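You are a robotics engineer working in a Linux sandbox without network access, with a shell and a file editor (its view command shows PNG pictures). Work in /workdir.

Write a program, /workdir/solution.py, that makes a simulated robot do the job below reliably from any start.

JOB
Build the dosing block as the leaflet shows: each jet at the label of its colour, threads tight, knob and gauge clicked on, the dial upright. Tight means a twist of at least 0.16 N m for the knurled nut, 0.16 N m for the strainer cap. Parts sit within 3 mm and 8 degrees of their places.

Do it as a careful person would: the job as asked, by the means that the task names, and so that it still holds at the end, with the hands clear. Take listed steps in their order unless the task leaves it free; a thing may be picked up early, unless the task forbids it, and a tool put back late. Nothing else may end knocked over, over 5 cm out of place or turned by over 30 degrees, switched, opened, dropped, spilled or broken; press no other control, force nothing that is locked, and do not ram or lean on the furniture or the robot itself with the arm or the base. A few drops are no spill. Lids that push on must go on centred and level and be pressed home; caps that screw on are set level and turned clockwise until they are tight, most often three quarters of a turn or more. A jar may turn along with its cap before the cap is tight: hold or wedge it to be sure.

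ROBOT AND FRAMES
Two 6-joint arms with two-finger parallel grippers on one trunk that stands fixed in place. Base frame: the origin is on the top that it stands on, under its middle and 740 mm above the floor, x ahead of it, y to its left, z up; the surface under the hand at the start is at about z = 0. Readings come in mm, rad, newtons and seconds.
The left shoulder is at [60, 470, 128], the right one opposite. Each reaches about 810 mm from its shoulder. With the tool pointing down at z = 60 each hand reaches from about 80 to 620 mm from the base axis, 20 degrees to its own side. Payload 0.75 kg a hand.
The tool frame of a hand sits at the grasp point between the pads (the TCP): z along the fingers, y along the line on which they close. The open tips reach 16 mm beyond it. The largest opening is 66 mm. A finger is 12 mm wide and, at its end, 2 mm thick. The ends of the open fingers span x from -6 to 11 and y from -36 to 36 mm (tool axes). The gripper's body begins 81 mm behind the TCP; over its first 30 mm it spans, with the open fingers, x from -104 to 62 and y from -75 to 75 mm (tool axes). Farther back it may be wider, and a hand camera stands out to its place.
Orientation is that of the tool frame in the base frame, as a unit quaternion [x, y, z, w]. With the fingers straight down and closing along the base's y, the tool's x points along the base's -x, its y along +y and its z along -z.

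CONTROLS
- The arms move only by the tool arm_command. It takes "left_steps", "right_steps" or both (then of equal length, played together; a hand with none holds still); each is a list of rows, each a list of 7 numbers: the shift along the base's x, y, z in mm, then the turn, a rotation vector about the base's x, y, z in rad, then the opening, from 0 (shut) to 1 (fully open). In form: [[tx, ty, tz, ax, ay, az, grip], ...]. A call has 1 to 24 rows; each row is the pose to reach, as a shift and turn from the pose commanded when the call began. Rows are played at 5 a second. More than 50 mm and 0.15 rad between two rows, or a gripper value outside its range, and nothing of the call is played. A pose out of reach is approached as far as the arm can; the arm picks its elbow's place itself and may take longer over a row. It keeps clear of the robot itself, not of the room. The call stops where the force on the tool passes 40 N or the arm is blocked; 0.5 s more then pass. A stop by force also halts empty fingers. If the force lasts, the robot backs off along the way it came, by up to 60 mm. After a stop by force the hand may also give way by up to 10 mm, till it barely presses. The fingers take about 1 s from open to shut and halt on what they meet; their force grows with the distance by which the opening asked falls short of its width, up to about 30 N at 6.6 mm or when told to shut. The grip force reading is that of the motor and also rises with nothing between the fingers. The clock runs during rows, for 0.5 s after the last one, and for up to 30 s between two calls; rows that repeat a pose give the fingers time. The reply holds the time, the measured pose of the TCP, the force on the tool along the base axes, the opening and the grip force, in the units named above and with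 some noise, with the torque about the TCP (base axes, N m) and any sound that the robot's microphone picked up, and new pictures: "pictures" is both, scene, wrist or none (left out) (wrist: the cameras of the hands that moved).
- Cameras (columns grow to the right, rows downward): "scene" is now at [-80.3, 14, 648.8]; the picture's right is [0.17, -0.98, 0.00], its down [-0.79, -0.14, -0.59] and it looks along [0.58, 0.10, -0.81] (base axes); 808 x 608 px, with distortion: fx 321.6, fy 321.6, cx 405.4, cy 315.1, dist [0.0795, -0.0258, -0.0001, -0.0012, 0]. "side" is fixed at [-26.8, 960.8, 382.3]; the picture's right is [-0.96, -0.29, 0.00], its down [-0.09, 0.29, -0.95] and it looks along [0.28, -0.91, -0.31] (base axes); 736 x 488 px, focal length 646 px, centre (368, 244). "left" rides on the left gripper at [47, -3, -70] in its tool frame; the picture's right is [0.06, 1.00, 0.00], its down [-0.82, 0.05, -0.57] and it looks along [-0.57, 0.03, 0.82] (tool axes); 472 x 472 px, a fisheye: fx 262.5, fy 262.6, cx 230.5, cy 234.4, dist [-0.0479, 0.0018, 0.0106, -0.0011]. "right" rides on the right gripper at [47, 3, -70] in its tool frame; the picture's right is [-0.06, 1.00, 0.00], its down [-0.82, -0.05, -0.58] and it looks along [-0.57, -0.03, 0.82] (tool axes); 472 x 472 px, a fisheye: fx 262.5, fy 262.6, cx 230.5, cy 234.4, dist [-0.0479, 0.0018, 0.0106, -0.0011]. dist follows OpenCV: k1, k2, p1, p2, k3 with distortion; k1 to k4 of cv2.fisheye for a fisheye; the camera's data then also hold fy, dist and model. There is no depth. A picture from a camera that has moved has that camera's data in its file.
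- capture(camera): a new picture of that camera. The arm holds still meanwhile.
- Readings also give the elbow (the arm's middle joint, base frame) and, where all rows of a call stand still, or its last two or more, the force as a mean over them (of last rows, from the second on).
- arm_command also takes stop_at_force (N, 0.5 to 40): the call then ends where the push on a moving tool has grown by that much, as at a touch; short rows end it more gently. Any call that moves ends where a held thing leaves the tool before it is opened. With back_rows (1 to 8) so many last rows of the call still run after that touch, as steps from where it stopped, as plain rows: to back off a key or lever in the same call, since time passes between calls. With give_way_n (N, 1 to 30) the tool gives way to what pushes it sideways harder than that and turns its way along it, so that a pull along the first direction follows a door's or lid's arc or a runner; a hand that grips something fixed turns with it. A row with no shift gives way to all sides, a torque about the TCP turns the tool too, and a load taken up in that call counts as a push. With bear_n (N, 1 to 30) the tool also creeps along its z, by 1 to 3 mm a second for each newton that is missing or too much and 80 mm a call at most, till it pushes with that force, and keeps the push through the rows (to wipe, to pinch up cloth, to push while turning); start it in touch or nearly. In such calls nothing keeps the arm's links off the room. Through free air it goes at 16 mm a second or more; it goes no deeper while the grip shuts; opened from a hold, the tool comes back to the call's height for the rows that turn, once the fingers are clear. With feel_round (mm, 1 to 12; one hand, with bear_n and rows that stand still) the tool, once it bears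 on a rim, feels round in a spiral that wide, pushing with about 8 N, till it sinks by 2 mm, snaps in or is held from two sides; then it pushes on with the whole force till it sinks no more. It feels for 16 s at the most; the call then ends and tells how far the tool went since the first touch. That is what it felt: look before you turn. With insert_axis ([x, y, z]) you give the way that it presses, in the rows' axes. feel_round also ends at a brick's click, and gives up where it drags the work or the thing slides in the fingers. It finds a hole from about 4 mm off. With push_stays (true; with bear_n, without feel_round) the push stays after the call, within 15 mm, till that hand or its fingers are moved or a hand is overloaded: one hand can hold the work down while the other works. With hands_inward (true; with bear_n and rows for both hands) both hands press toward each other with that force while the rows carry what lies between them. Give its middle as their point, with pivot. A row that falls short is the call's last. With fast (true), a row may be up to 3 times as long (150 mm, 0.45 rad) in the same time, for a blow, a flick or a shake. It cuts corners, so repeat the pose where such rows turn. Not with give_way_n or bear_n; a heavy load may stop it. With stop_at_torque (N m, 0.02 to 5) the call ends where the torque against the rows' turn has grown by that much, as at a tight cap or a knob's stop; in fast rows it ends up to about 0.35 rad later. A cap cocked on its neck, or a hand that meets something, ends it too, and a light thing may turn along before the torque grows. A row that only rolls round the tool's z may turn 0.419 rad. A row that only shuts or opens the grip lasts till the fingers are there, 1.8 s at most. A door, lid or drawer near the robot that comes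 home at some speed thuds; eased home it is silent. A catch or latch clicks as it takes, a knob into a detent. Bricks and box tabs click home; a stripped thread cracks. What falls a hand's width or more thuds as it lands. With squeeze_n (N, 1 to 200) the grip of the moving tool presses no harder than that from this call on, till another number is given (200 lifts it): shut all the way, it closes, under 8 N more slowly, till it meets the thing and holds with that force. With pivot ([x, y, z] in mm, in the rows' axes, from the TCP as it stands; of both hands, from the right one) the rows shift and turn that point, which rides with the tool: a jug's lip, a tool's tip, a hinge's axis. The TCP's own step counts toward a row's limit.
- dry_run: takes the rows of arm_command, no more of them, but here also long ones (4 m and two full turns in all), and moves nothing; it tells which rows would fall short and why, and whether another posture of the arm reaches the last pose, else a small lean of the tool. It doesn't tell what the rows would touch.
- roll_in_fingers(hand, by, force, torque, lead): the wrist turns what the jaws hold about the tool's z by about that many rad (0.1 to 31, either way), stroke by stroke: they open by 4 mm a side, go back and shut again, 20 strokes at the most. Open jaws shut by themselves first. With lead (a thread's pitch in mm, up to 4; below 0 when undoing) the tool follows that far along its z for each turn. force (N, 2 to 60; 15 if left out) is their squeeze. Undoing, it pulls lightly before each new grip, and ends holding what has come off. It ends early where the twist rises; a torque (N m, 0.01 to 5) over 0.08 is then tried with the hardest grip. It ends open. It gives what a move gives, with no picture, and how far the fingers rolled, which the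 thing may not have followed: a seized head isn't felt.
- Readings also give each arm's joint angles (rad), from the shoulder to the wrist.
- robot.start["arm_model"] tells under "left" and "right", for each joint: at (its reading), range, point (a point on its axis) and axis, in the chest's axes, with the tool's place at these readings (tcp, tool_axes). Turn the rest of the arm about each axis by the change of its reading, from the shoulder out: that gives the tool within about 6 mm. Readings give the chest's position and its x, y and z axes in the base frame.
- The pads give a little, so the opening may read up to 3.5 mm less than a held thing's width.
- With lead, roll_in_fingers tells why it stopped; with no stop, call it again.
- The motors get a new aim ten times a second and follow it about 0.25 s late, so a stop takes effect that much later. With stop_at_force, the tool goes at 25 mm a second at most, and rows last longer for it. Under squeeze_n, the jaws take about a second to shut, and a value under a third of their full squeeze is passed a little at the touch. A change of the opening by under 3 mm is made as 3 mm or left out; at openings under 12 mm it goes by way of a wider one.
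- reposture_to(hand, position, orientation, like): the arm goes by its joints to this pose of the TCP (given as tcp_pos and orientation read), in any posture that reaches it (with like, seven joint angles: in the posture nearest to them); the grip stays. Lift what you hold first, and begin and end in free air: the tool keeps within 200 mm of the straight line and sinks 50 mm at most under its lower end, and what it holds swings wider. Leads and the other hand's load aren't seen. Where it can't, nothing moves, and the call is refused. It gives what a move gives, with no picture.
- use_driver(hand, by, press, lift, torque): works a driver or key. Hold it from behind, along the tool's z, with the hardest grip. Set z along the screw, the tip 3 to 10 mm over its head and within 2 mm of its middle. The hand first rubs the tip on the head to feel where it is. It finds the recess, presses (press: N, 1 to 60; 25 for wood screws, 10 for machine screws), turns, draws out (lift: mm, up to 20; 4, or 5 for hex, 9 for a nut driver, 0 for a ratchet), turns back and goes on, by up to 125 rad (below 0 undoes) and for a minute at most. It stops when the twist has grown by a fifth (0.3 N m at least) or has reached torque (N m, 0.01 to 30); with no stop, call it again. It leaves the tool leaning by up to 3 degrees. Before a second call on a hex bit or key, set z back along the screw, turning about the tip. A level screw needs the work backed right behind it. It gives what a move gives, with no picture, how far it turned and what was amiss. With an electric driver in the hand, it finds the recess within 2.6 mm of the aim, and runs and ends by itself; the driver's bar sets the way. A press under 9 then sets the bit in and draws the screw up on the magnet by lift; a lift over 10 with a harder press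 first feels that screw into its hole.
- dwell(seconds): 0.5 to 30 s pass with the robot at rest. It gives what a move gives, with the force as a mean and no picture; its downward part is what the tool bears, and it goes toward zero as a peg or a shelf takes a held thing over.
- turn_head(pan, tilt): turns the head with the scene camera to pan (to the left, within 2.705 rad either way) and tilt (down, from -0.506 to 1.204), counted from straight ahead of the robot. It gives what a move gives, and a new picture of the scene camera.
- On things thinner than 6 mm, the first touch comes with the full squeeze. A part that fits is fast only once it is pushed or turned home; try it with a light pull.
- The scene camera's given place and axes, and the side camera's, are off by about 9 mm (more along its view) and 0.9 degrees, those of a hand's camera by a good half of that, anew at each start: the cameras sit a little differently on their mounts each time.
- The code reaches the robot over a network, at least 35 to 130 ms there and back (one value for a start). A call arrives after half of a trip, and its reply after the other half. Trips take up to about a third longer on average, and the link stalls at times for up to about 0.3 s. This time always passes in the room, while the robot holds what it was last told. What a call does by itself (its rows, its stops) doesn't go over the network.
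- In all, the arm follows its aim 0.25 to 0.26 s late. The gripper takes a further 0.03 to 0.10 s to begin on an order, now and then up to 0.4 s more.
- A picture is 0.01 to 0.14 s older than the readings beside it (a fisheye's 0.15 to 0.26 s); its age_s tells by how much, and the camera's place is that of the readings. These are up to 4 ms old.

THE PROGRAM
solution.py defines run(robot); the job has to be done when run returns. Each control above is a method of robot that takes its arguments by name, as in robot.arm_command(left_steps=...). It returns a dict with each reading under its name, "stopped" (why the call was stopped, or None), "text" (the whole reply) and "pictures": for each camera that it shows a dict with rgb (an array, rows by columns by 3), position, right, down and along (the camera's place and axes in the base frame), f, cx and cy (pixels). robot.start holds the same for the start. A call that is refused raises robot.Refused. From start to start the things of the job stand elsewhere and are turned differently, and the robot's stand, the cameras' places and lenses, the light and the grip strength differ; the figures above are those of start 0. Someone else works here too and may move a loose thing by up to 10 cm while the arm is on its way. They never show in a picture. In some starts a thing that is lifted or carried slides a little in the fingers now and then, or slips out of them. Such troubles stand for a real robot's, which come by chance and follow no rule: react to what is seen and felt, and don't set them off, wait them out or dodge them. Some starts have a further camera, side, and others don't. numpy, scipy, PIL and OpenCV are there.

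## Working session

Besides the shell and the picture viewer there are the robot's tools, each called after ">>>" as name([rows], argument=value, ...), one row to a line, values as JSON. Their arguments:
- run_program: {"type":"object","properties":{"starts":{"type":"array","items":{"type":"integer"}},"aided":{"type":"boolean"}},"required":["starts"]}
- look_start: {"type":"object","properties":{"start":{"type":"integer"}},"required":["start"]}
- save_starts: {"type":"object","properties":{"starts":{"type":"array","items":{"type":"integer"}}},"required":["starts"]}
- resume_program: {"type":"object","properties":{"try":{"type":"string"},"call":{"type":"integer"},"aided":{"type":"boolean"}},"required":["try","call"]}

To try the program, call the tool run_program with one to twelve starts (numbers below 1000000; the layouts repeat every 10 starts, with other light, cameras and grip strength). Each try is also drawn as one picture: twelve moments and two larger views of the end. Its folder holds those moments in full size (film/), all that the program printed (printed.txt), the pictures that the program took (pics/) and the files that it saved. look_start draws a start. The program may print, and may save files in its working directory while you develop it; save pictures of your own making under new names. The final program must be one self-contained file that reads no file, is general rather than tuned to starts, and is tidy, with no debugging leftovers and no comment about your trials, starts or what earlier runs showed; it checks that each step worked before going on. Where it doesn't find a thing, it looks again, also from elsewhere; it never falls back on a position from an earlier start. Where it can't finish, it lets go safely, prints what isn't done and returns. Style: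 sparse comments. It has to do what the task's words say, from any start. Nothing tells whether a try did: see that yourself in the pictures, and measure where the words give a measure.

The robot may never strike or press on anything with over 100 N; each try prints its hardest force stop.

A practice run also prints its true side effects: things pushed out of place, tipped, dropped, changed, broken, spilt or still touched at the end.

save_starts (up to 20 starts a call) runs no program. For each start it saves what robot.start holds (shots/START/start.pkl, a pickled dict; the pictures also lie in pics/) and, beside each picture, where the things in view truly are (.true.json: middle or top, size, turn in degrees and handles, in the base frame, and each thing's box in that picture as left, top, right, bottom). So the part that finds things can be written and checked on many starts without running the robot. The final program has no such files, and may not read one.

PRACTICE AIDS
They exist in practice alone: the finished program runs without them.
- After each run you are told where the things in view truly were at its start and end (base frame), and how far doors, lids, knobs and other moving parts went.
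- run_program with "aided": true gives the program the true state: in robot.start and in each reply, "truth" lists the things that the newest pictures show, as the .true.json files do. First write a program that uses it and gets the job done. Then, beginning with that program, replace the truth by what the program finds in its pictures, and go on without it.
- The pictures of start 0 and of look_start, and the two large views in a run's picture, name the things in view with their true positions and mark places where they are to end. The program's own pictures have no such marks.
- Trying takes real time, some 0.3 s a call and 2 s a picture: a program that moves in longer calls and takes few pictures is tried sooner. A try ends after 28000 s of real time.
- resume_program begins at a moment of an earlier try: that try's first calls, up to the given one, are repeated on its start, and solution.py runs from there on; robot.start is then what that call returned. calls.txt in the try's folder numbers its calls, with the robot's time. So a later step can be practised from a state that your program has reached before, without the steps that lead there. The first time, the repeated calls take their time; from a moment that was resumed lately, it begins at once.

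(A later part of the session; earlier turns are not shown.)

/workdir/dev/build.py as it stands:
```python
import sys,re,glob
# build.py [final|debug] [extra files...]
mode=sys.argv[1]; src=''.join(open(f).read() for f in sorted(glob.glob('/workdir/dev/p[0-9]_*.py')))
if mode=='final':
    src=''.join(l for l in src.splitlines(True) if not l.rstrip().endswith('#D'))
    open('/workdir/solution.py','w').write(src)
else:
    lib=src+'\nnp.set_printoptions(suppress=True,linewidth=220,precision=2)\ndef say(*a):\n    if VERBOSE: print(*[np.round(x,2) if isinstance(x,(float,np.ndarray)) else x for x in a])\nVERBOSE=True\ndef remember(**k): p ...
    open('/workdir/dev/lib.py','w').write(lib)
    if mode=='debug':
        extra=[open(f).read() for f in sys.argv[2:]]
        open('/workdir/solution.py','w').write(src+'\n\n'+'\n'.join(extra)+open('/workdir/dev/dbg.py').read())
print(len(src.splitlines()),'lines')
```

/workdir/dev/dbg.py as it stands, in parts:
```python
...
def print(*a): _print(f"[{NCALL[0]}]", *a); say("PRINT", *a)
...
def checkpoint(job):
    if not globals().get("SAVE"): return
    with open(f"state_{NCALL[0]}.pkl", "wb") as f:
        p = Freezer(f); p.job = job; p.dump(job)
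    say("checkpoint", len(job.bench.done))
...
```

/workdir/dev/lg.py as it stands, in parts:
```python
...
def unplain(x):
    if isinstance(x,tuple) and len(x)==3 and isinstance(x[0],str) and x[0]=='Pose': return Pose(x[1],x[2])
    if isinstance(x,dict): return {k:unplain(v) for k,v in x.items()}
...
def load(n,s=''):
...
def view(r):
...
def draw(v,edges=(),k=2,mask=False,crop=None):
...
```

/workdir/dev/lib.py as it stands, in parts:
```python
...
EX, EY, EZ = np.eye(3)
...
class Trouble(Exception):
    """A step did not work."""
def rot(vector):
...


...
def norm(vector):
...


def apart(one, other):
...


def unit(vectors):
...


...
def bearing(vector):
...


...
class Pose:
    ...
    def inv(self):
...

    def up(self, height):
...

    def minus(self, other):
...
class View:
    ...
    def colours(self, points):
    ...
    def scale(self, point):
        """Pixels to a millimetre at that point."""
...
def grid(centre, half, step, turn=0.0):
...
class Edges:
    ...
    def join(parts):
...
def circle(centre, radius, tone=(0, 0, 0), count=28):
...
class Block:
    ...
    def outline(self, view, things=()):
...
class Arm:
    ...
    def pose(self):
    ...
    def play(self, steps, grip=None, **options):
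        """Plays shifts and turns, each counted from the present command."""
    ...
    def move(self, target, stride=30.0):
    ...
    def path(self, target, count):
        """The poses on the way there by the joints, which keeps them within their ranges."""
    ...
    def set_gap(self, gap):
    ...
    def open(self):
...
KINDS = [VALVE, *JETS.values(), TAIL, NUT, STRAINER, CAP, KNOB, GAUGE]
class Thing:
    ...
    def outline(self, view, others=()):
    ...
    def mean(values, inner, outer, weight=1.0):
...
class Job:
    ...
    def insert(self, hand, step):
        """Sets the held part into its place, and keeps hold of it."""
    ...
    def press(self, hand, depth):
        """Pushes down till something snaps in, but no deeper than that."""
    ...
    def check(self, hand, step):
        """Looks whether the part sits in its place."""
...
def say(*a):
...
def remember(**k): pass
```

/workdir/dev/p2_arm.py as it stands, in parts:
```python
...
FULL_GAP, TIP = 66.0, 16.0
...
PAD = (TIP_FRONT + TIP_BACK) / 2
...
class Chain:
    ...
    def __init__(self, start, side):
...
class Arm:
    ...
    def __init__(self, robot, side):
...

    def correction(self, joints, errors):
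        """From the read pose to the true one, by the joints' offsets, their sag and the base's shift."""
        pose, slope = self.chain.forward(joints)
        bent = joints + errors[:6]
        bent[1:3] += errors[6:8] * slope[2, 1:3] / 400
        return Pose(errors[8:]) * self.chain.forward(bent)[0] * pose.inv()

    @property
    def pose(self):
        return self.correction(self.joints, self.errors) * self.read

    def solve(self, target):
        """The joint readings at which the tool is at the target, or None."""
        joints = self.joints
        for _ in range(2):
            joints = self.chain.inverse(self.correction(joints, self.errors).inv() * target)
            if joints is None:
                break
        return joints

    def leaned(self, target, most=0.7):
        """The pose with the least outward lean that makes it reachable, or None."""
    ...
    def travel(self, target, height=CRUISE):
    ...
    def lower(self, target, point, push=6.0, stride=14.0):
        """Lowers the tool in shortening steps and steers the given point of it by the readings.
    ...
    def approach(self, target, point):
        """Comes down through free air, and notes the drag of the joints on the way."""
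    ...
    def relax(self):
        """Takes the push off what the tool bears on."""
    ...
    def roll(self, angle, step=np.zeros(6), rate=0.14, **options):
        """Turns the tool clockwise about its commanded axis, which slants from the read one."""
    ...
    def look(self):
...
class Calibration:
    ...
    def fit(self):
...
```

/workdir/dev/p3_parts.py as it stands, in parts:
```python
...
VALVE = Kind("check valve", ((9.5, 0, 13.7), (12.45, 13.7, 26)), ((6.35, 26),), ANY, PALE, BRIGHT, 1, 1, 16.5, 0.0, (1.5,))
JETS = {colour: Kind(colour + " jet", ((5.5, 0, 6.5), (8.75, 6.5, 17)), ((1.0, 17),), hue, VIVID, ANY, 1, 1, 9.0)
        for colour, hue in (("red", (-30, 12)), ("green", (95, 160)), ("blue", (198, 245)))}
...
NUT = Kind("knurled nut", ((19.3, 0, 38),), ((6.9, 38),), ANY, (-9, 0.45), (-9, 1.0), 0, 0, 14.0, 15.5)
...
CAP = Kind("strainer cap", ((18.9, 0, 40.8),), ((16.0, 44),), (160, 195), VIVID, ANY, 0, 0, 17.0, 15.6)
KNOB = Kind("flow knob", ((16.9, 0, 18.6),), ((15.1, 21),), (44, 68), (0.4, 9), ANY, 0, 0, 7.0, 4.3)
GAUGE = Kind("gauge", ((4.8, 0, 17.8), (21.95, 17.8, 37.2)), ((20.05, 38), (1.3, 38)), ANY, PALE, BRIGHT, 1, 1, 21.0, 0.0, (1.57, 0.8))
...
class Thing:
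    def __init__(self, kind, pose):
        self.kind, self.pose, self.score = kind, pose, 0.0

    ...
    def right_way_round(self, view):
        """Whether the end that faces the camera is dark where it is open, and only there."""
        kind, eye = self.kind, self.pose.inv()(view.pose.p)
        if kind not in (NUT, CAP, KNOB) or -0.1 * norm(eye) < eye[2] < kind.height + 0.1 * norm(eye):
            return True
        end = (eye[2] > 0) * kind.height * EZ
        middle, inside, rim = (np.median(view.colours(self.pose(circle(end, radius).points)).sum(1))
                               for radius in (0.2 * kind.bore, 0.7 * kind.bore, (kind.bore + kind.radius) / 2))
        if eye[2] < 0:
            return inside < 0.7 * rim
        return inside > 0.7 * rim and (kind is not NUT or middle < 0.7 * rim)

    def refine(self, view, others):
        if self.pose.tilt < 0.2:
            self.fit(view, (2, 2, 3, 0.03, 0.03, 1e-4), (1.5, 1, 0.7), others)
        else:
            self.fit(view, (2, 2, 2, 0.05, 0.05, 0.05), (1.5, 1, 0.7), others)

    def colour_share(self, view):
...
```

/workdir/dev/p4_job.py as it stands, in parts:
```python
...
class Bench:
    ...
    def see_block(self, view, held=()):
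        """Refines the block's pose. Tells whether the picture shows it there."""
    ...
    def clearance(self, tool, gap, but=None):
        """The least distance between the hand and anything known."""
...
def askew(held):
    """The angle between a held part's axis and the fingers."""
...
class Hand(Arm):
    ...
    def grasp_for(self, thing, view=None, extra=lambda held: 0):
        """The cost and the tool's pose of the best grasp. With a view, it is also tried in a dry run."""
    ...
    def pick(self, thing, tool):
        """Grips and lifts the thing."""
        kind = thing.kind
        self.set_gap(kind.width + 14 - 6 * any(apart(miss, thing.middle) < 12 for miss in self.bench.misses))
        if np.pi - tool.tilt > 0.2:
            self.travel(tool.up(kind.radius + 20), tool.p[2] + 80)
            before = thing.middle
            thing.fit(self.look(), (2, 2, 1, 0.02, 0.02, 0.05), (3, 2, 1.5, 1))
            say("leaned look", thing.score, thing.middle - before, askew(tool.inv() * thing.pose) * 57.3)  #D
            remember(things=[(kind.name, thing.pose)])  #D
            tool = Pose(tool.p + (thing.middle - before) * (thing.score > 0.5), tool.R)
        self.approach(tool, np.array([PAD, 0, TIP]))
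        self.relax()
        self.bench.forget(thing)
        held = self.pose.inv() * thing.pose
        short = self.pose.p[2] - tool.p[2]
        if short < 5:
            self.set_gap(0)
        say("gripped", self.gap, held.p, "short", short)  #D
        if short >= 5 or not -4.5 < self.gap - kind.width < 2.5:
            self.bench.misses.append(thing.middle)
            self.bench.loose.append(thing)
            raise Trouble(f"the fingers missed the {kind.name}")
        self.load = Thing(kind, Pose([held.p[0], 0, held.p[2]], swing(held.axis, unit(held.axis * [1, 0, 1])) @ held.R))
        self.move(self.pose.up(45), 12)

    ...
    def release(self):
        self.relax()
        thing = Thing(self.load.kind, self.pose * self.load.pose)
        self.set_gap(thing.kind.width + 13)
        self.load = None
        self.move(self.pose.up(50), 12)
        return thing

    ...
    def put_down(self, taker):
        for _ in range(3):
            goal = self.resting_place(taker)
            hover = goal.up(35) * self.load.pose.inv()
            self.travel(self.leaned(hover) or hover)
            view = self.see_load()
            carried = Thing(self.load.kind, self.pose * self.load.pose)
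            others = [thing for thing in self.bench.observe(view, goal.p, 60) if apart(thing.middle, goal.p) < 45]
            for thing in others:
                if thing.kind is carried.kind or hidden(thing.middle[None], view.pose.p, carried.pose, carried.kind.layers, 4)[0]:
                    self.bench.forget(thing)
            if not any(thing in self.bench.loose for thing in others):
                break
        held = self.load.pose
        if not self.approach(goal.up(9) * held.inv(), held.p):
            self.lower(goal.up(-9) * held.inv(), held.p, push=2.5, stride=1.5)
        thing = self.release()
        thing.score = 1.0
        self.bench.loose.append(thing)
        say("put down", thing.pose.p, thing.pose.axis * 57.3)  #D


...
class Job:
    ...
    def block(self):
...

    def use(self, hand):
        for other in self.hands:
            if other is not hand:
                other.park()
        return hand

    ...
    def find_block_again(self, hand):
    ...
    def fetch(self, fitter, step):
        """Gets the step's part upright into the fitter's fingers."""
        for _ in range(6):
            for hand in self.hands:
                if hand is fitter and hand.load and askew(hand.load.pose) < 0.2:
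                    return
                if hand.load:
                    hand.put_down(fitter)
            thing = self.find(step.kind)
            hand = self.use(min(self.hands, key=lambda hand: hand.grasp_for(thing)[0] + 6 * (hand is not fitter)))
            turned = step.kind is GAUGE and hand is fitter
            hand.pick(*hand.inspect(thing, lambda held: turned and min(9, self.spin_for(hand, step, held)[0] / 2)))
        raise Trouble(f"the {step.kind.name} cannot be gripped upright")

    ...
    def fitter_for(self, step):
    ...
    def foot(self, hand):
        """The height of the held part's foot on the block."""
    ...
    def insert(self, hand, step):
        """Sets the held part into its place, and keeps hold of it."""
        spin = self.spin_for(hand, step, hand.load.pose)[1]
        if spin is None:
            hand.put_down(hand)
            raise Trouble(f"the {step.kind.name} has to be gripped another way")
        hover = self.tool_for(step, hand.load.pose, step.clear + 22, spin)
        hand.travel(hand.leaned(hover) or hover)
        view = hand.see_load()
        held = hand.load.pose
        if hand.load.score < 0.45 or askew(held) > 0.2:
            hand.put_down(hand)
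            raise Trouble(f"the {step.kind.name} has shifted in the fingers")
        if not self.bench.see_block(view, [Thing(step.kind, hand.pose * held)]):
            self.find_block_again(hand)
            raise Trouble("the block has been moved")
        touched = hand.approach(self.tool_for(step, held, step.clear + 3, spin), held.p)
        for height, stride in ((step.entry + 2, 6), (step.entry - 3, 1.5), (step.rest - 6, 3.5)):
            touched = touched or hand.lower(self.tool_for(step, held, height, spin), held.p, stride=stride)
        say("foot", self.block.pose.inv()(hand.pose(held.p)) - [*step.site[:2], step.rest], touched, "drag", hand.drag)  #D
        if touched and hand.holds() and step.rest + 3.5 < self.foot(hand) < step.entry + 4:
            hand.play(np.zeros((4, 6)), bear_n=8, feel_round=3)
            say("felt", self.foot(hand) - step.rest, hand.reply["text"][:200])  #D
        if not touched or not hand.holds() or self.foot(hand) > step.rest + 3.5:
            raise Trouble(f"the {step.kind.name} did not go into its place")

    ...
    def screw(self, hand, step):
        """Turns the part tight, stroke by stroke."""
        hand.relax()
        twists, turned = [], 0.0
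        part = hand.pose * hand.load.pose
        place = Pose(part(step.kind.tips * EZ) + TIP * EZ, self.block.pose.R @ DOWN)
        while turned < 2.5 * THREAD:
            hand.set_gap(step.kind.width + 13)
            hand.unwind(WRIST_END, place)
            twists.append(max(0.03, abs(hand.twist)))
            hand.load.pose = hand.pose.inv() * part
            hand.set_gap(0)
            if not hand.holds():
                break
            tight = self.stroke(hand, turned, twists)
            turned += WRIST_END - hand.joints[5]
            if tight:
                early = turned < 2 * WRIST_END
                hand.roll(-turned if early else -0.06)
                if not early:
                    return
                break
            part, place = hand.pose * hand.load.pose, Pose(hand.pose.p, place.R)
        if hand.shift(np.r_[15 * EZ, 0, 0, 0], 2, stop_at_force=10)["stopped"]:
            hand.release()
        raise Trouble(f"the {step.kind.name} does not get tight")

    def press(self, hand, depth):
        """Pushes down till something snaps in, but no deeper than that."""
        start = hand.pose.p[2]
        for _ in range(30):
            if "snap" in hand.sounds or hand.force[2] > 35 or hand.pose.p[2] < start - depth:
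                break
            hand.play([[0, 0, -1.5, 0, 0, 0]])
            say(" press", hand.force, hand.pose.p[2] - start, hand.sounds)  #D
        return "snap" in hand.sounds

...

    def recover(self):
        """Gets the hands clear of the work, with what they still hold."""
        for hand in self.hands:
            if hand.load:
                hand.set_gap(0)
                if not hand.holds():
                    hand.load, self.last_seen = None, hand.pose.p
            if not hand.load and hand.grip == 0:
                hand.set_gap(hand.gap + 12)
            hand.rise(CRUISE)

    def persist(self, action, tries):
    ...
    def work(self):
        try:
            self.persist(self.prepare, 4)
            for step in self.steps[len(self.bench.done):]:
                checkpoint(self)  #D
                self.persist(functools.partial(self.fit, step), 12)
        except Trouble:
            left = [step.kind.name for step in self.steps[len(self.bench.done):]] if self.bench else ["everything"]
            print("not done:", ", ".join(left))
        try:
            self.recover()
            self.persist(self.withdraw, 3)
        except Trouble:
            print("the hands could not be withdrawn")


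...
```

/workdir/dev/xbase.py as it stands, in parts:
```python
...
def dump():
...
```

View /tmp/a.png

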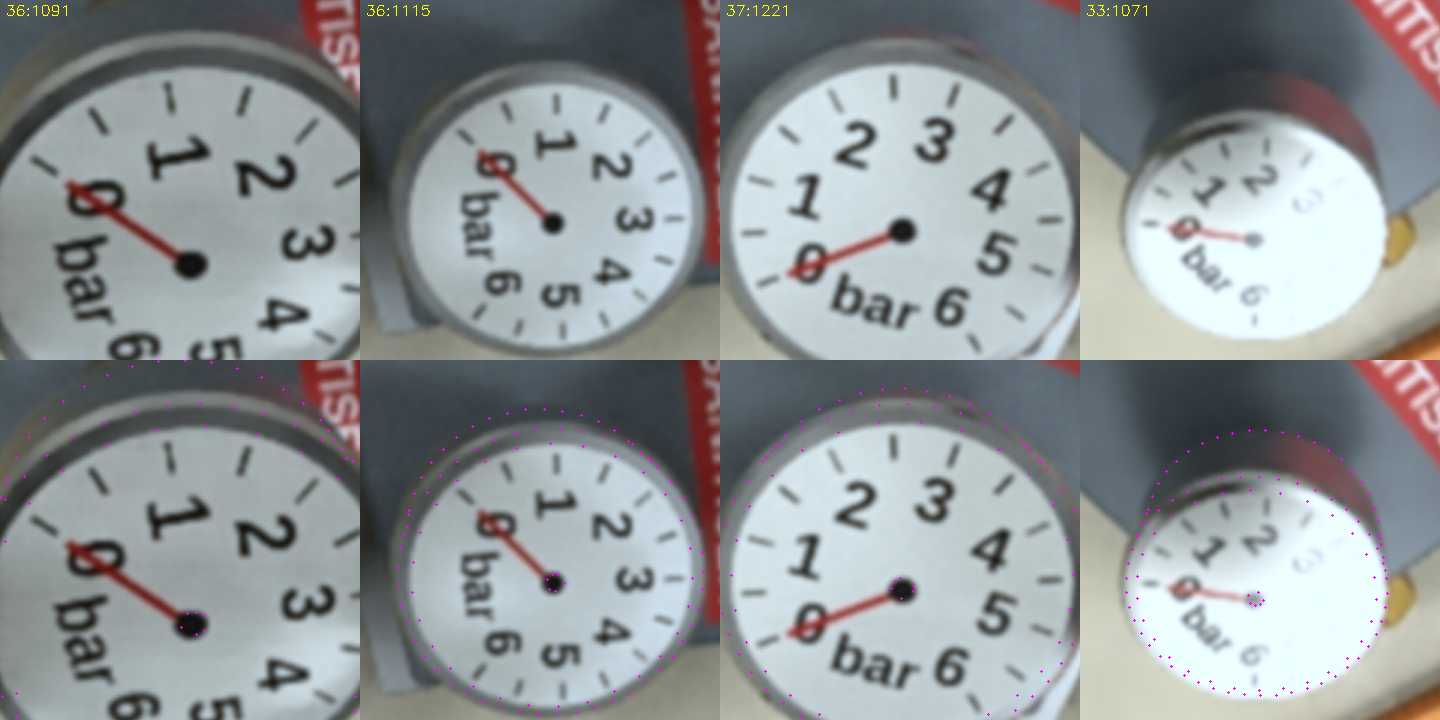

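```bash
cd /workdir/dev; export OMP_NUM_THREADS=1 OPENBLAS_NUM_THREADS=1; cat > snd.py <<'E'
import pickle,glob,sys
for d in sorted(glob.glob(f'/workdir/runs/{int(sys.argv[1]):03d}_*')):
    try: L=pickle.load(open(d+'/log.pkl','rb'))
    except Exception: continue
    print(d[-7:],[(r['n'],r['heard']) for r in L if r.get('heard')])
E
timeout 500 python snd.py 23; timeout 500 python snd.py 21; cat > /tmp/g.py <<'E'
import pickle
L=pickle.load(open('/workdir/runs/023_start36/log.pkl','rb'))
for r in L:
    if 1107<=r['n']<=1113: print(r['n'],r['args']['left_steps'][-1],len(r['args']['left_steps']),[l for l in r['text'].split('\n') if 'heard' in l or 'pop' in l])
E
python /tmp/g.py
```

```text
start30 [(1098, 'snap'), (1181, 'snap')]
start31 [(1115, 'snap'), (1183, 'snap')]
start32 [(1149, 'snap'), (1230, 'snap')]
start33 [(1059, 'snap'), (1107, 'snap')]
start34 [(1145, 'snap'), (1220, 'snap')]
start35 [(1164, 'snap'), (1208, 'snap')]
start36 [(1107, 'snap'), (1113, 'pop'), (1192, 'snap')]
start37 [(1213, 'snap'), (1300, 'snap')]
start38 [(1087, 'snap'), (1128, 'snap')]
start39 []
start20 [(1074, 'snap'), (1150, 'snap')]
start21 [(1131, 'snap'), (1213, 'snap')]
start22 []
start23 []
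start24 [(1107, 'snap'), (1187, 'snap')]
start25 []
start26 []
start27 [(1211, 'snap'), (1289, 'snap')]
start28 []
start29 []
1107 [0.0, 0.0, -1.5, 0.0, 0.0, 0.0, 0.0] 1 ['heard: snap']
1108 [0.0, 0.0, 3.0, 0.0, 0.0, 0.0, 0.0] 1 []
1109 [0.0, 0.0, 1.86, 0.0, 0.0, 0.0, 0.0] 1 []
1110 [0.0, 0.0, 0.8, 0.0, 0.0, 0.0, 0.0] 1 []
1111 [0.0, 0.0, 0.8, 0.0, 0.0, 0.0, 0.0] 1 []
1112 [0.0, 0.0, 0.0, 0.0, 0.0, 0.0, 0.8621212121212121] 3 []
1113 [1.1110174885697575, 3.1348776331355737, 49.88925918837998, 1.0339523624933157e-17, 7.494261304502054e-19, 9.440084701425103e-18, 0.8621212121212121] 5 ['heard: pop']
```

```bash
cd /workdir/dev; cat res.sh xr.py; export OMP_NUM_THREADS=1 OPENBLAS_NUM_THREADS=1; cat > jump.py <<'E'
import pickle,glob,sys,numpy as np
from scipy.spatial.transform import Rotation
np.set_printoptions(suppress=True,precision=1,linewidth=200)
rows={}
for d in sorted(glob.glob(f'/workdir/runs/{int(sys.argv[1]):03d}_*')):
    L=[r for r in pickle.load(open(d+'/log.pkl','rb')) if 'left_tcp_pos' in r]
    for i in range(1,len(L)-1):
        a,b,c=L[i-1:i+2]
        for s in('left','right'):
            if b[s+'_opening']>a[s+'_opening']+8 and a[s+'_grip_force']>10 and c[s+'_tcp_pos'][2]>b[s+'_tcp_pos'][2]+25:
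                R=Rotation.from_quat(a[s+'_orientation']).as_matrix(); p=[np.array(x[s+'_tcp_pos']) for x in(a,b,c)]
                rows.setdefault(round(a[s+'_opening']/2)*2,[]).append(np.r_[(p[1]-p[0])@R,((p[2]-p[0])@R)[:2],int(d[-2:]),b['n']])
for k in sorted(rows):
    x=np.array(rows[k]); print(k,len(x),'jump mean|.|',abs(x[:,:3]).mean(0),'max',abs(x[:,:3]).max(0),'after rise mean',abs(x[:,3:5]).mean(0),'max',abs(x[:,3:5]).max(0),'worst',x[abs(x[:,4]).argmax(),5:])
E
timeout 550 python jump.py 23
```

```text
# res.sh TRYDIR CALL [extra]
cd /workdir/dev
cat > xr.py <<F
SAVE=True
def run(robot):
    job=restore(robot,"$(ls -d /workdir/runs/$1*)/state_$2.pkl")
    ${3:-job.work()}
F
python build.py debug xr.py
SAVE=True
def run(robot):
    job=restore(robot,"/workdir/runs/017_start0/state_779.pkl")
    globals()['LOUD']=1
    job.work()
0 2 jump mean|.| [0.3 0.  0.7] max [0.5 0.  1.1] after rise mean [7.6 0.9] max [13.4  1.2] worst [ 34. 104.]
10 30 jump mean|.| [0.5 0.5 0.7] max [1.9 2.7 2.5] after rise mean [1.7 1.4] max [6.4 3.8] worst [ 30. 309.]
16 32 jump mean|.| [0.9 0.6 0.9] max [3.8 3.2 3.1] after rise mean [4.4 1.4] max [29.   3.3] worst [ 37. 237.]
18 16 jump mean|.| [0.3 0.3 0.7] max [1.5 1.6 3.9] after rise mean [4.5 2. ] max [9.5 4.4] worst [ 34. 923.]
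24 31 jump mean|.| [0.3 0.4 0.6] max [1.6 4.2 3.3] after rise mean [2.2 1.9] max [26.7  3.9] worst [ 36. 158.]
32 14 jump mean|.| [0.6 0.4 0.8] max [4.4 1.  3.1] after rise mean [3.1 1.8] max [7.9 4.6] worst [  30. 1187.]
36 19 jump mean|.| [0.5 0.3 0.6] max [2.3 1.6 3.3] after rise mean [2.8 1.2] max [6.6 3.2] worst [ 35. 959.]
38 53 jump mean|.| [0.4 0.4 0.5] max [1.7 3.2 3.3] after rise mean [2.5 1.1] max [8.4 5.1] worst [ 35. 787.]
44 18 jump mean|.| [1.8 0.5 1.3] max [15.6  3.4  7.1] after rise mean [4.5 1.8] max [20.1  5.7] worst [  36. 1112.]
```

```bash
cd /workdir/dev; cat > /tmp/code.txt <<'E'
hand=job.hands[0]; step=job.steps[14]
    def show(t): print(t,hand.read.p.round(1),hand.force,hand.reply['left_wrist_torque'],hand.gap,hand.sounds,hand.reply['stopped'],hand.reply['time_s'])
    show('start'); job.press(hand,4.6); show('pressed')
    for i in range(3):
        hand.play(np.zeros((6,6)),give_way_n=1); show('gave')
    place=hand.pose
    hand.set_gap(66); show('open'); hand.load=None
    for h in (8,20,50): hand.move(place.up(h),12); show(h)
    job.check(hand,step); print(open('say.txt').read()[-200:])
E
bash res.sh 023_start36 1104 "$(cat /tmp/code.txt)"
```

```text
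1683 lines
```

>>> resume_program(try="023_start36", call=1104)

```text
start 36: the program ran to its end; ended at 1527 s after 11 calls; force stops 0; side effects: none; picture: runs/024_start36/film.png
truly, at the start (base frame, mm): dosing block middle [273.0, 91.0, 30.0], turned 177.0 degrees; check valve middle [405.0, 417.0, 17.0], turned -90.0 degrees; green jet middle [330.0, 293.0, 13.0], turned -90.0 degrees; hose tail middle [271.0, 383.0, 26.0], turned -166.0 degrees; check valve middle [405.0, 355.0, 17.0], turned -90.0 degrees; blue jet middle [277.0, 481.0, 9.0], turned 145.0 degrees; hose tail middle [180.0, 309.0, 22.0], turned -112.0 degrees; check valve middle [405.0, 293.0, 17.0], turned -90.0 degrees; red jet middle [310.0, 356.0, 13.0], turned 167.0 degrees; hose tail middle [232.0, 292.0, 26.0], turned -143.0 degrees; mesh strainer middle [330.0, -115.0, 24.0], turned -90.0 degrees; knurled nut middle [405.0, -107.0, 23.0], turned -90.0 degrees; knurled nut middle [405.0, -175.0, 23.0], turned -90.0 degrees; knurled nut middle [405.0, -243.0, 23.0], turned -90.0 degrees; strainer cap middle [330.0, -225.0, 26.0], turned -90.0 degrees; flow knob middle [163.0, -161.0, 11.0], turned 164.0 degrees
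truly, at the end (base frame, mm): dosing block middle [272.0, 93.0, 30.0], turned 178.0 degrees; check valve middle [196.0, 60.0, 59.0], turned 133.0 degrees; green jet middle [346.0, 54.0, 74.0], turned -106.0 degrees; hose tail middle [271.0, 57.0, 94.0], turned 103.0 degrees; check valve middle [271.0, 57.0, 59.0], turned 179.0 degrees; blue jet middle [271.0, 57.0, 74.0], turned 53.0 degrees; hose tail middle [197.0, 60.0, 94.0], turned 156.0 degrees; check valve middle [346.0, 54.0, 59.0], turned -107.0 degrees; red jet middle [197.0, 60.0, 74.0], turned 44.0 degrees; hose tail middle [346.0, 54.0, 94.0], turned -146.0 degrees; mesh strainer middle [349.0, 126.0, 58.0], turned -16.0 degrees; knurled nut middle [271.0, 57.0, 71.0], turned -69.0 degrees; knurled nut middle [196.0, 60.0, 71.0], turned -113.0 degrees; knurled nut middle [346.0, 54.0, 71.0], turned 16.0 degrees; strainer cap middle [349.0, 126.0, 64.0], turned 11.0 degrees; flow knob middle [163.0, -161.0, 11.0], turned 164.0 degrees
[1104] start [186.8 124.2  71.7] [-2.  -0.6 10.8] [0.1, 0.26, -0.08] 44.7  None 1514.0
[1107] pressed [186.5 124.2  70.6] [-3.3  4.9 21.4] [0.12, 0.24, 0.02] 44.7 snap None 1516.3
[1108] gave [186.5 124.3  70.5] [-3.   3.7 20. ] [0.24, 0.2, 0.03] 44.7 snap None 1518.0
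[1109] gave [186.5 124.2  70.5] [-3.5  4.2 20.2] [0.18, 0.12, 0.02] 44.7 snap None 1519.8
[1110] gave [186.5 124.2  70.5] [-4.7  4.4 20.6] [0.19, 0.14, 0.05] 44.7 snap None 1521.5
[1111] open [190.5 127.3  63.1] [ 0.4 -0.8  3.4] [0.19, 0.08, -0.02] 65.8 snap None 1523.0
[1112] 8 [186.5 129.1  67.3] [ 0.7 -2.6 -5. ] [-0.27, -0.1, 0.01] 65.8 snap None 1524.0
[1113] 20 [186.7 125.5  89.1] [-0.3 -0.8 -5.5] [-0.29, -0.06, 0.05] 65.8 snap None 1524.9
[1114] 50 [186.4 125.1 120.8] [-0.5 -1.5 -6.9] [-0.19, -0.15, 0.01] 65.8 snap None 1526.1
[1115] 0 [186.4 125.1 120.8] [-0.5 -1.5 -6.9] [-0.19, -0.15, 0.01] 65.8 snap None 1526.1
[1115] block 0.98 0.65 [0.24 0.2  0.46 0.04 0.01 0.02]
[1115] PLACED gauge 0.95 [ 0.51  0.18 -0.57 -0.24 -1.16 -0.65]

[1115] calls 1115 real 23 cpu 2 sim 1527.0
```

```bash
cd /workdir/dev; export OMP_NUM_THREADS=1 OPENBLAS_NUM_THREADS=1; grep -n "left the tool" -B8 ../runs/021_start23/say.txt | cut -c1-180 | tail -12; cat > /tmp/g.py <<'E'
import pickle,sys
import numpy as np
L=pickle.load(open(f'/workdir/runs/{sys.argv[1]}/log.pkl','rb')); s=sys.argv[2]
for r in L:
    if int(sys.argv[3])<=r['n']<=int(sys.argv[4]) and 'left_tcp_pos' in r:
        st=r['args'].get(s+'_steps',[[0]*7]); print(r['n'],r['time_s'],len(st),np.round(st[-1],2),r[s+'_tcp_pos'],r[s+'_opening'],r[s+'_grip_force'],r[s+'_ft_force'],r.get('heard',''))
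E
python /tmp/g.py 023_start35 left 1074 1083; timeout 200 python sh3.py 23 35:1066,1071,1090,1093
```

```text
342-[1010] tight 0.31 0.34 0.04 turned 19.67 foot 44.93
343-[1015] block 0.99 0.56 [ 0.29  0.06 -0.17  0.07 -0.54 -0.  ]
344-[1015] PLACED strainer cap 0.75 [-0.28  0.03  1.4  -0.35  0.39 -0.  ]
345-[1015] checkpoint 14
346-[1022]  observed [('gauge', 262, -224, 24, 0.71, 0.0)]
347-[1022] seen gauge [ 261.48 -224.73    5.72] 1.73 0.7 -38.1
348-[1028] gripped 44.6 [ 3.17 -0.4  37.44] short 0.44
349-[1029] spot [142.5  67.5   1. ] [0. 0. 1.] -1.26
350:[1030] STOPPED stopped in row 1 (right hand): the held thing left the tool; the commanded pose is now the measured one
1074 1476.9 1 [-0.77  0.32 -6.59  0.01  0.    0.    0.88] [193.0, -157.3, 38.0] 57.9 0.0 [-4.9, 16.6, 0.0] 
1075 1477.7 1 [-0.59 -0.16 -1.08 -0.   -0.   -0.    0.88] [192.7, -157.5, 38.0] 57.9 0.1 [-1.5, 6.6, 2.5] 
1076 1478.5 1 [-0.38 -0.02 -1.2  -0.    0.    0.    0.88] [192.1, -157.9, 37.9] 57.9 0.0 [-1.3, 6.1, 3.6] 
1077 1479.2 1 [ 0.03  0.25 -1.2  -0.   -0.    0.    0.88] [192.1, -158.1, 36.0] 57.9 0.0 [0.4, -2.9, 1.9] 
1078 1480.6 3 [0. 0. 0. 0. 0. 0. 0.] [192.0, -158.1, 35.7] 44.4 32.6 [-1.2, 2.4, 3.1] 
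1079 1482.0 4 [-0.91 -0.57 44.99 -0.    0.    0.    0.  ] [190.1, -159.9, 78.3] 44.4 32.9 [-4.2, 15.5, -2.3] 
1080 1484.2 4 [-1.970e+00 -1.230e+00  9.689e+01 -1.600e-01 -3.000e-02 -0.000e+00
  0.000e+00] [189.1, -161.9, 131.2] 0.0 25.2 [3.4, -8.8, 2.9] 
1081 1485.4 3 [0. 0. 0. 0. 0. 0. 0.] [189.1, -161.9, 131.1] 0.0 26.3 [2.8, -8.3, 2.3] 
1082 1487.2 3 [0.   0.   0.   0.   0.   0.   0.18] [189.2, -161.9, 129.9] 12.0 0.0 [2.7, -9.7, 2.2] 
1083 1488.1 2 [-1.020e+00 -5.900e-01  4.511e+01 -8.000e-02 -1.000e-02 -0.000e+00
  1.800e-01] [187.6, -163.2, 160.9] 12.0 0.0 [-0.2, -2.4, -3.7] 
```

View /tmp/a.png

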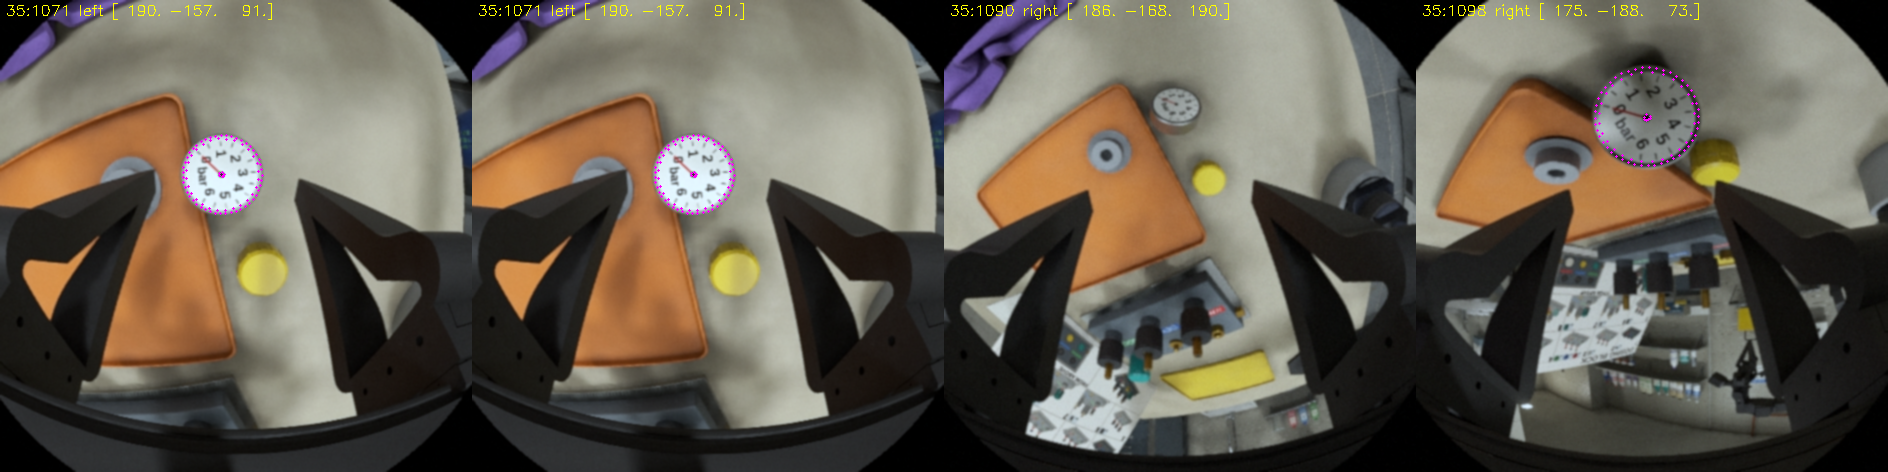

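```bash
cd /workdir/dev; export OMP_NUM_THREADS=1 OPENBLAS_NUM_THREADS=1; cat > mkcrops.py <<'E'
# collects all pictures with noted things of a run into one small file
from lg import *
out=[]
for d in sorted(glob.glob(f'/workdir/runs/{int(sys.argv[1]):03d}_*')):
    L=unplain(pickle.load(open(d+'/log.pkl','rb'))); last=None
    for r in L:
        if 'cam' in r: last=r
        if r.get('things') and last is not None:
            out.append(dict(last,things=r['things'],start=int(d.split('start')[1]),text='',args=''))
def plain(x):
    if isinstance(x, Pose): return ("Pose", x.p, x.R)
    if isinstance(x, dict): return {k: plain(v) for k, v in x.items() if k!='truth'}
    if isinstance(x, (list, tuple)): return [plain(v) for v in x]
    return x
pickle.dump(plain(out),open(f'/tmp/things{sys.argv[1]}.pkl','wb')); print(len(out))
E
timeout 280 python mkcrops.py 23; timeout 280 python mkcrops.py 21
cat > dot.py <<'E'
from lg import *
K={k.name:k for k in KINDS}
def things(run,want):
    for r in unplain(pickle.load(open(f'/tmp/things{run}.pkl','rb'))):
        n,p=r['things'][0]
        if want(n):
            for q in r['pictures'].values(): q['rgb']=cv2.imdecode(q['rgb'],1)
            yield r,view(r),Thing(K[n],p)
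if __name__=='__main__':
  for name,r1,r2 in (('jet',1.3,3.5),('valve',4,9.5)):
    rows=[]
    for run in(21,23):
        for r,v,t in things(run,lambda n:name in n):
            top=t.kind.height*EZ
            ring=np.median(v.colours(t.pose(circle(top,r2).points)).sum(1))
            if name=='jet': mid=v.colours(t.pose(grid(top,1.5,0.5))).sum(-1).min()
            else: mid=np.median(v.colours(t.pose(circle(top,r1).points)).sum(1))
            rows.append((mid/ring,v.scale(t.middle),r['start'],r['n'],r['left_opening']<30,ring))
    x=np.array(sorted(rows)); print(name,len(x),np.percentile(x[:,0],[0,25,50,75,90])); print(x[-10:])
E
timeout 280 python dot.py
```

```text
627
578
jet 213 [0.21 0.53 0.61 0.66 0.71]
[[  0.8    1.94  27.   235.     0.   214.49]
 [  0.82   1.94  25.   223.     0.   247.59]
 [  0.93   2.61  39.   249.     1.   130.22]
 [  0.94   1.92  27.   233.     0.   315.24]
 [  0.96   1.67  39.   237.     0.   322.1 ]
 [  0.98   1.94  39.   265.     0.   171.89]
 [  0.98   1.72  35.   217.     0.   332.13]
 [  0.99   1.92  25.   221.     0.   348.63]
 [  0.99   1.91  37.   244.     0.   540.44]
 [  1.     1.71  39.   232.     0.   270.13]]
valve 188 [0.15 0.46 0.52 0.58 0.62]
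[[  0.66   1.7   23.    93.     0.   770.32]
 [  0.66   1.77  22.    94.     0.   768.91]
 [  0.67   1.69  30.    88.     0.   713.58]
 [  0.68   1.84  22.    56.     0.   768.89]
 [  0.7    1.92  37.   139.     0.   677.52]
 [  0.7    1.7   33.    57.     0.   767.27]
 [  0.72   1.69  33.   130.     0.   767.37]
 [  0.75   1.66  33.    92.     0.   767.43]
 [  0.75   1.87  37.   100.     0.   768.99]
 [  0.79   1.97  37.    56.     0.   769.46]]
```

```bash
cd /workdir/dev; export OMP_NUM_THREADS=1 OPENBLAS_NUM_THREADS=1; cat > /tmp/g.py <<'E'
import sys; sys.path.insert(0,'/workdir/dev')
from dot import *
ims=[]
want={(27,235),(25,223),(27,233),(35,217),(25,221),(37,244),(39,232),(39,237),(37,56),(37,100)}
for run in(21,23):
    for r,v,t in things(run,lambda n:'jet' in n or 'valve' in n):
        if (r['start'],r['n']) in want:
            a=draw(v,[],k=4,crop=(t.middle,36)); b=draw(v,[t.outline(v)],k=4,crop=(t.middle,36))
            cv2.putText(a,f"{r['start']}:{r['n']}",(5,15),0,.5,(255,0,255),1); ims.append(np.vstack([a,b]))
cv2.imwrite('/tmp/a.png',np.vstack([np.hstack(ims[:5]),np.hstack(ims[5:10])])[...,::-1])
E
timeout 280 python /tmp/g.py
```

```text
(no output)
```

View /tmp/a.png

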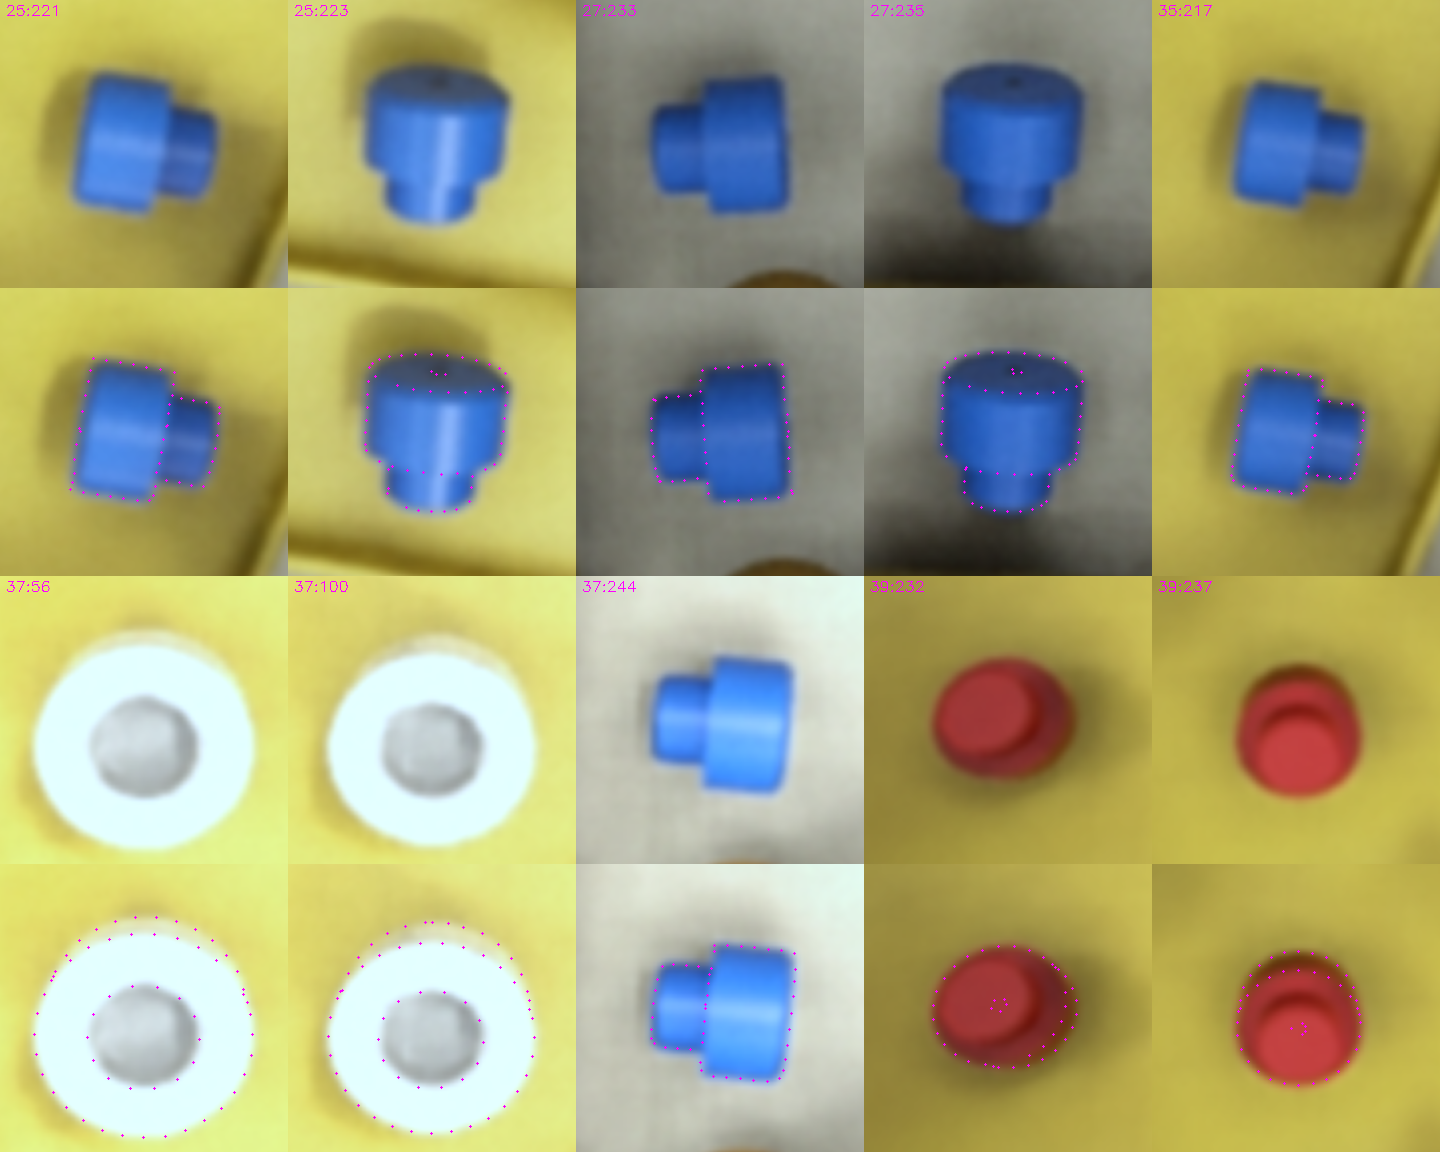

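```bash
cd /workdir/dev; cp p3_parts.py /tmp/p3_old.py; cp p4_job.py /tmp/p4_old.py; python - <<'E'
import re
def sub(f,a,b):
    s=open(f).read(); assert s.count(a)==1,(f,a,s.count(a)); open(f,'w').write(s.replace(a,b))
# ---- parts
sub('p3_parts.py','''        kind, eye = self.kind, self.pose.inv()(view.pose.p)
        if kind not in (NUT, CAP, KNOB) or -0.1 * norm(eye) < eye[2] < kind.height + 0.1 * norm(eye):
            return True
        end = (eye[2] > 0) * kind.height * EZ
        middle, inside, rim = (np.median(view.colours(self.pose(circle(end, radius).points)).sum(1))
                               for radius in (0.2 * kind.bore, 0.7 * kind.bore, (kind.bore + kind.radius) / 2))
        if eye[2] < 0:
            return inside < 0.7 * rim
        return inside > 0.7 * rim and (kind is not NUT or middle < 0.7 * rim)
''','''        kind, eye = self.kind, self.pose.inv()(view.pose.p)
        end = (eye[2] > 0) * kind.height * EZ

        def light(radius):
            return np.median(view.colours(self.pose(circle(end, radius).points)).sum(1))

        if kind in (VALVE, *JETS.values()) and abs(unit(eye)[2]) > 0.6 and view.scale(self.middle) > 1.4:
            darkest = view.colours(self.pose(grid(end, 1.5, 0.5))).sum(-1).min()
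            return (darkest < 0.88 * light(kind.rings[0][0] + 2.3)) == (eye[2] > 0)
        if kind not in (NUT, CAP, KNOB) or -0.1 * norm(eye) < eye[2] < kind.height + 0.1 * norm(eye):
            return True
        dark = 0.7 * light((kind.bore + kind.radius) / 2)
        if eye[2] < 0:
            return light(0.7 * kind.bore) < dark
        return light(0.7 * kind.bore) > dark and (kind is not NUT or light(3) < dark)
''')
# ---- hand
sub('p4_job.py','''        self.relax()
        thing = Thing(self.load.kind, self.pose * self.load.pose)
        self.set_gap(thing.kind.width + 13)
        self.load = None
        self.move(self.pose.up(50), 12)
        return thing
''','''        """Lets go as widely as there is room, and rises straight."""
        self.relax()
        place, thing = self.pose, Thing(self.load.kind, self.pose * self.load.pose)
        self.set_gap(thing.kind.width + max((13, 19, 25), key=lambda extra: min(
            extra / 2, self.bench.clearance(place, thing.kind.width + extra) + 1)))
        self.load = None
        for height in (8, 22, 50):
            self.move(place.up(height), 12)
        return thing
''')
sub('p4_job.py','''            hand = self.use(min(self.hands, key=lambda hand: hand.grasp_for(thing)[0] + 6 * (hand is not fitter)))
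''','''            hand = self.use(min(self.hands, key=effort))
''')
sub('p4_job.py','''        """Gets the step's part upright into the fitter's fingers."""
''','''        """Gets the step's part upright into the fitter's fingers."""
        def effort(hand):
            cost, tool = hand.grasp_for(thing)
            return cost + 6 * (hand is not fitter or not tool or askew(tool.inv() * thing.pose) > 0.2)

''')
sub('p4_job.py',"step.rest + 3.5 < self.foot(hand) < step.entry + 4","min(step.rest + 3.5, step.entry - 7.5) < self.foot(hand) < step.entry + 4")
sub('p4_job.py',"            hand.set_gap(step.kind.width + 13)\n","            hand.set_gap(step.kind.width + 17)\n")
s=open('p4_job.py').read()
a=s.index('    def press(self, hand, depth):'); b=s.index('    def recover(self):')
s=s[:a]+'''    def press(self, hand, step):
        """Pushes down till the part snaps in, but not much deeper than that takes."""
        start = hand.pose.p[2]
        for _ in range(30):
            if hand.snapped or hand.force[2] > 35 or hand.pose.p[2] < start - step.travel - 3:
                break
            hand.play([[0, 0, -1.5, 0, 0, 0]])
            say(" press", hand.force, hand.pose.p[2] - start, hand.sounds)  #D

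    def click(self, hand, step):
        """Pushes the part home: in the grip, and with the shut fingertips if it still has not clicked."""
        self.press(hand, step)
        hand.release()
        for _ in range(3):
            if not hand.snapped:
                hand.set_gap(0)
                top = self.block.pose([*step.site[:2], step.rest + step.kind.height])
                tool = Pose(top - hand.pose.R @ [PAD, 0, TIP], hand.pose.R)
                if hand.approach(tool.up(4), np.zeros(3)) or hand.lower(tool.up(-6), np.zeros(3), stride=1.5):
                    self.press(hand, step)
                hand.relax()
                hand.move(hand.pose.up(35), 12)
        if not hand.snapped:
            print(f"the {step.kind.name} was pressed home, but no click was heard")

    def seen_in_place(self, hand, step):
        """The part's pose on the block, and whether that is its place. The pose is None if it does not show."""
        seat, pose = Pose([*step.site[:2], step.seat]), None
        below = [thing for thing in self.bench.fitted if thing.kind is not step.kind or apart(thing.middle, self.block.pose(step.site)) > 20]
        hand.open()
        for turn in (0, 1.2, -2.4):
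            if turn:
                hand.travel(hand.leaned(Pose(hand.pose.p, rot(turn * EZ) @ hand.pose.R)) or hand.pose, hand.pose.p[2] + 20)
            view = hand.look()
            if not self.bench.see_block(view, [Thing(step.kind, self.block.pose * seat)]) and turn:
                self.find_block_again(hand)
                view = hand.look()
            thing = Thing(step.kind, self.block.pose * seat)
            thing.fit(view, (1.5, 1.5, 3, 0.03, 0.03, 1e-4), (3, 2, 1.5, 1, 0.7), below)
            say("PLACED", step.kind.name, thing.score, (self.block.pose.inv() * thing.pose).minus(seat) * [1, 1, 1, 57.3, 57.3, 57.3])  #D
            remember(things=[(step.kind.name, thing.pose)])  #D
            if thing.score > 0.5:
                pose = self.block.pose.inv() * thing.pose
                if apart(pose.p, seat.p) < 3 and abs(pose.p[2] - seat.p[2]) < 3 and pose.tilt < 0.13 and (
                        step.fastening or thing.right_way_round(view)):
                    return pose, True
        return pose, False

    def turn_dial(self, hand, step, pose, held):
        """Grips the fitted gauge as it was held before, and turns its dial upright."""
        hand.set_gap(FULL_GAP)
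        tool = self.block.pose * pose * held.inv()
        hand.travel(tool.up(45), hand.pose.p[2])
        hand.approach(tool, held.p)
        hand.load = Thing(GAUGE, hand.pose.inv() * self.block.pose * pose)
        hand.set_gap(0)
        for _ in range(4):
            hand.roll(0.7 * bearing((self.block.pose.inv() * hand.pose * hand.load.pose).R[:, 0]), stop_at_torque=0.3)
        self.click(hand, step)

    def fasten(self, hand, step):
        held = hand.load.pose
        if step.fastening == "screw":
            self.screw(hand, step)
        self.bench.done.append((step, Pose([*step.site[:2], step.seat])))
        if step.fastening == "screw":
            hand.release()
        else:
            self.click(hand, step)
        pose, placed = self.seen_in_place(hand, step)
        for _ in range(3):
            if step.kind is GAUGE and placed and abs(bearing(pose.R[:, 0])) > 0.06:
                self.turn_dial(hand, step, pose, held)
                pose, placed = self.seen_in_place(hand, step)
        if not placed:
            print(f"the {step.kind.name} is fast, but the pictures do not confirm its place")

    def leave(self, hand, step):
        """Lets go of a part that sits loosely, and checks it."""
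        hand.release()
        pose, placed = self.seen_in_place(hand, step)
        if not placed:
            self.last_seen = self.block.pose(step.site)
            if pose is not None:
                self.bench.loose.append(Thing(step.kind, self.block.pose * pose, 1.0))
            raise Trouble(f"the {step.kind.name} does not sit in its place")
        self.bench.done.append((step, pose))

    def fit_next(self, attempt):
        for step in self.remaining[:1]:
            hand = self.fitter_for(step)
            for other in self.hands:
                other.liking = 1.3 * ((attempt + 1) % 3 - 1)
            if hand.load and attempt % 2 == 0:
                hand.put_down(hand)
            self.fetch(hand, step)
            hand.sounds = ""
            self.insert(self.use(hand), step)
            checkpoint(self)  #D
            if step.fastening:
                self.fasten(hand, step)
            else:
                self.leave(hand, step)

'''+s[b:]
open('p4_job.py','w').write(s)
sub('p4_job.py','''            for step in self.steps[len(self.bench.done):]:
                checkpoint(self)  #D
                self.persist(functools.partial(self.fit, step), 12)
        except Trouble:
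            left = [step.kind.name for step in self.steps[len(self.bench.done):]] if self.bench else ["everything"]
            print("not done:", ", ".join(left))
''','''            while self.remaining:
                checkpoint(self)  #D
                self.persist(self.fit_next, 12)
        except Trouble:
            print("not done:", ", ".join(step.kind.name for step in self.remaining) if self.bench else "everything")
''')
sub('p4_job.py','''    def use(self, hand):''','''    @property
    def remaining(self):
        return self.steps[len(self.bench.done):]

    def use(self, hand):''')
sub('p4_job.py','''        thing = self.release()
        thing.score = 1.0
''','''        thing = self.release()
''')
sub('p4_job.py',"Thing(self.load.kind, self.pose * self.load.pose)\n        self.set_gap(thing","Thing(self.load.kind, self.pose * self.load.pose, 1.0)\n        self.set_gap(thing")
sub('p3_parts.py','''    def __init__(self, kind, pose):
        self.kind, self.pose, self.score = kind, pose, 0.0''','''    def __init__(self, kind, pose, score=0.0):
        self.kind, self.pose, self.score = kind, pose, score''')
sub('p2_arm.py','''    def correction(self, joints, errors):''','''    @property
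    def snapped(self):
        """Whether something was heard to snap in, and not to pop out again."""
        return self.sounds.rfind("snap") > self.sounds.rfind("pop")

    def correction(self, joints, errors):''')
E
python build.py lib; grep -n "def outline" -A22 p3_parts.py | grep -n others
```

```text
1733 lines
1:71:    def outline(self, view, others=()):
15:85-        for other in others:
22:92-    def fit(self, view, spread, reaches, others=(), enough=0.45):
```

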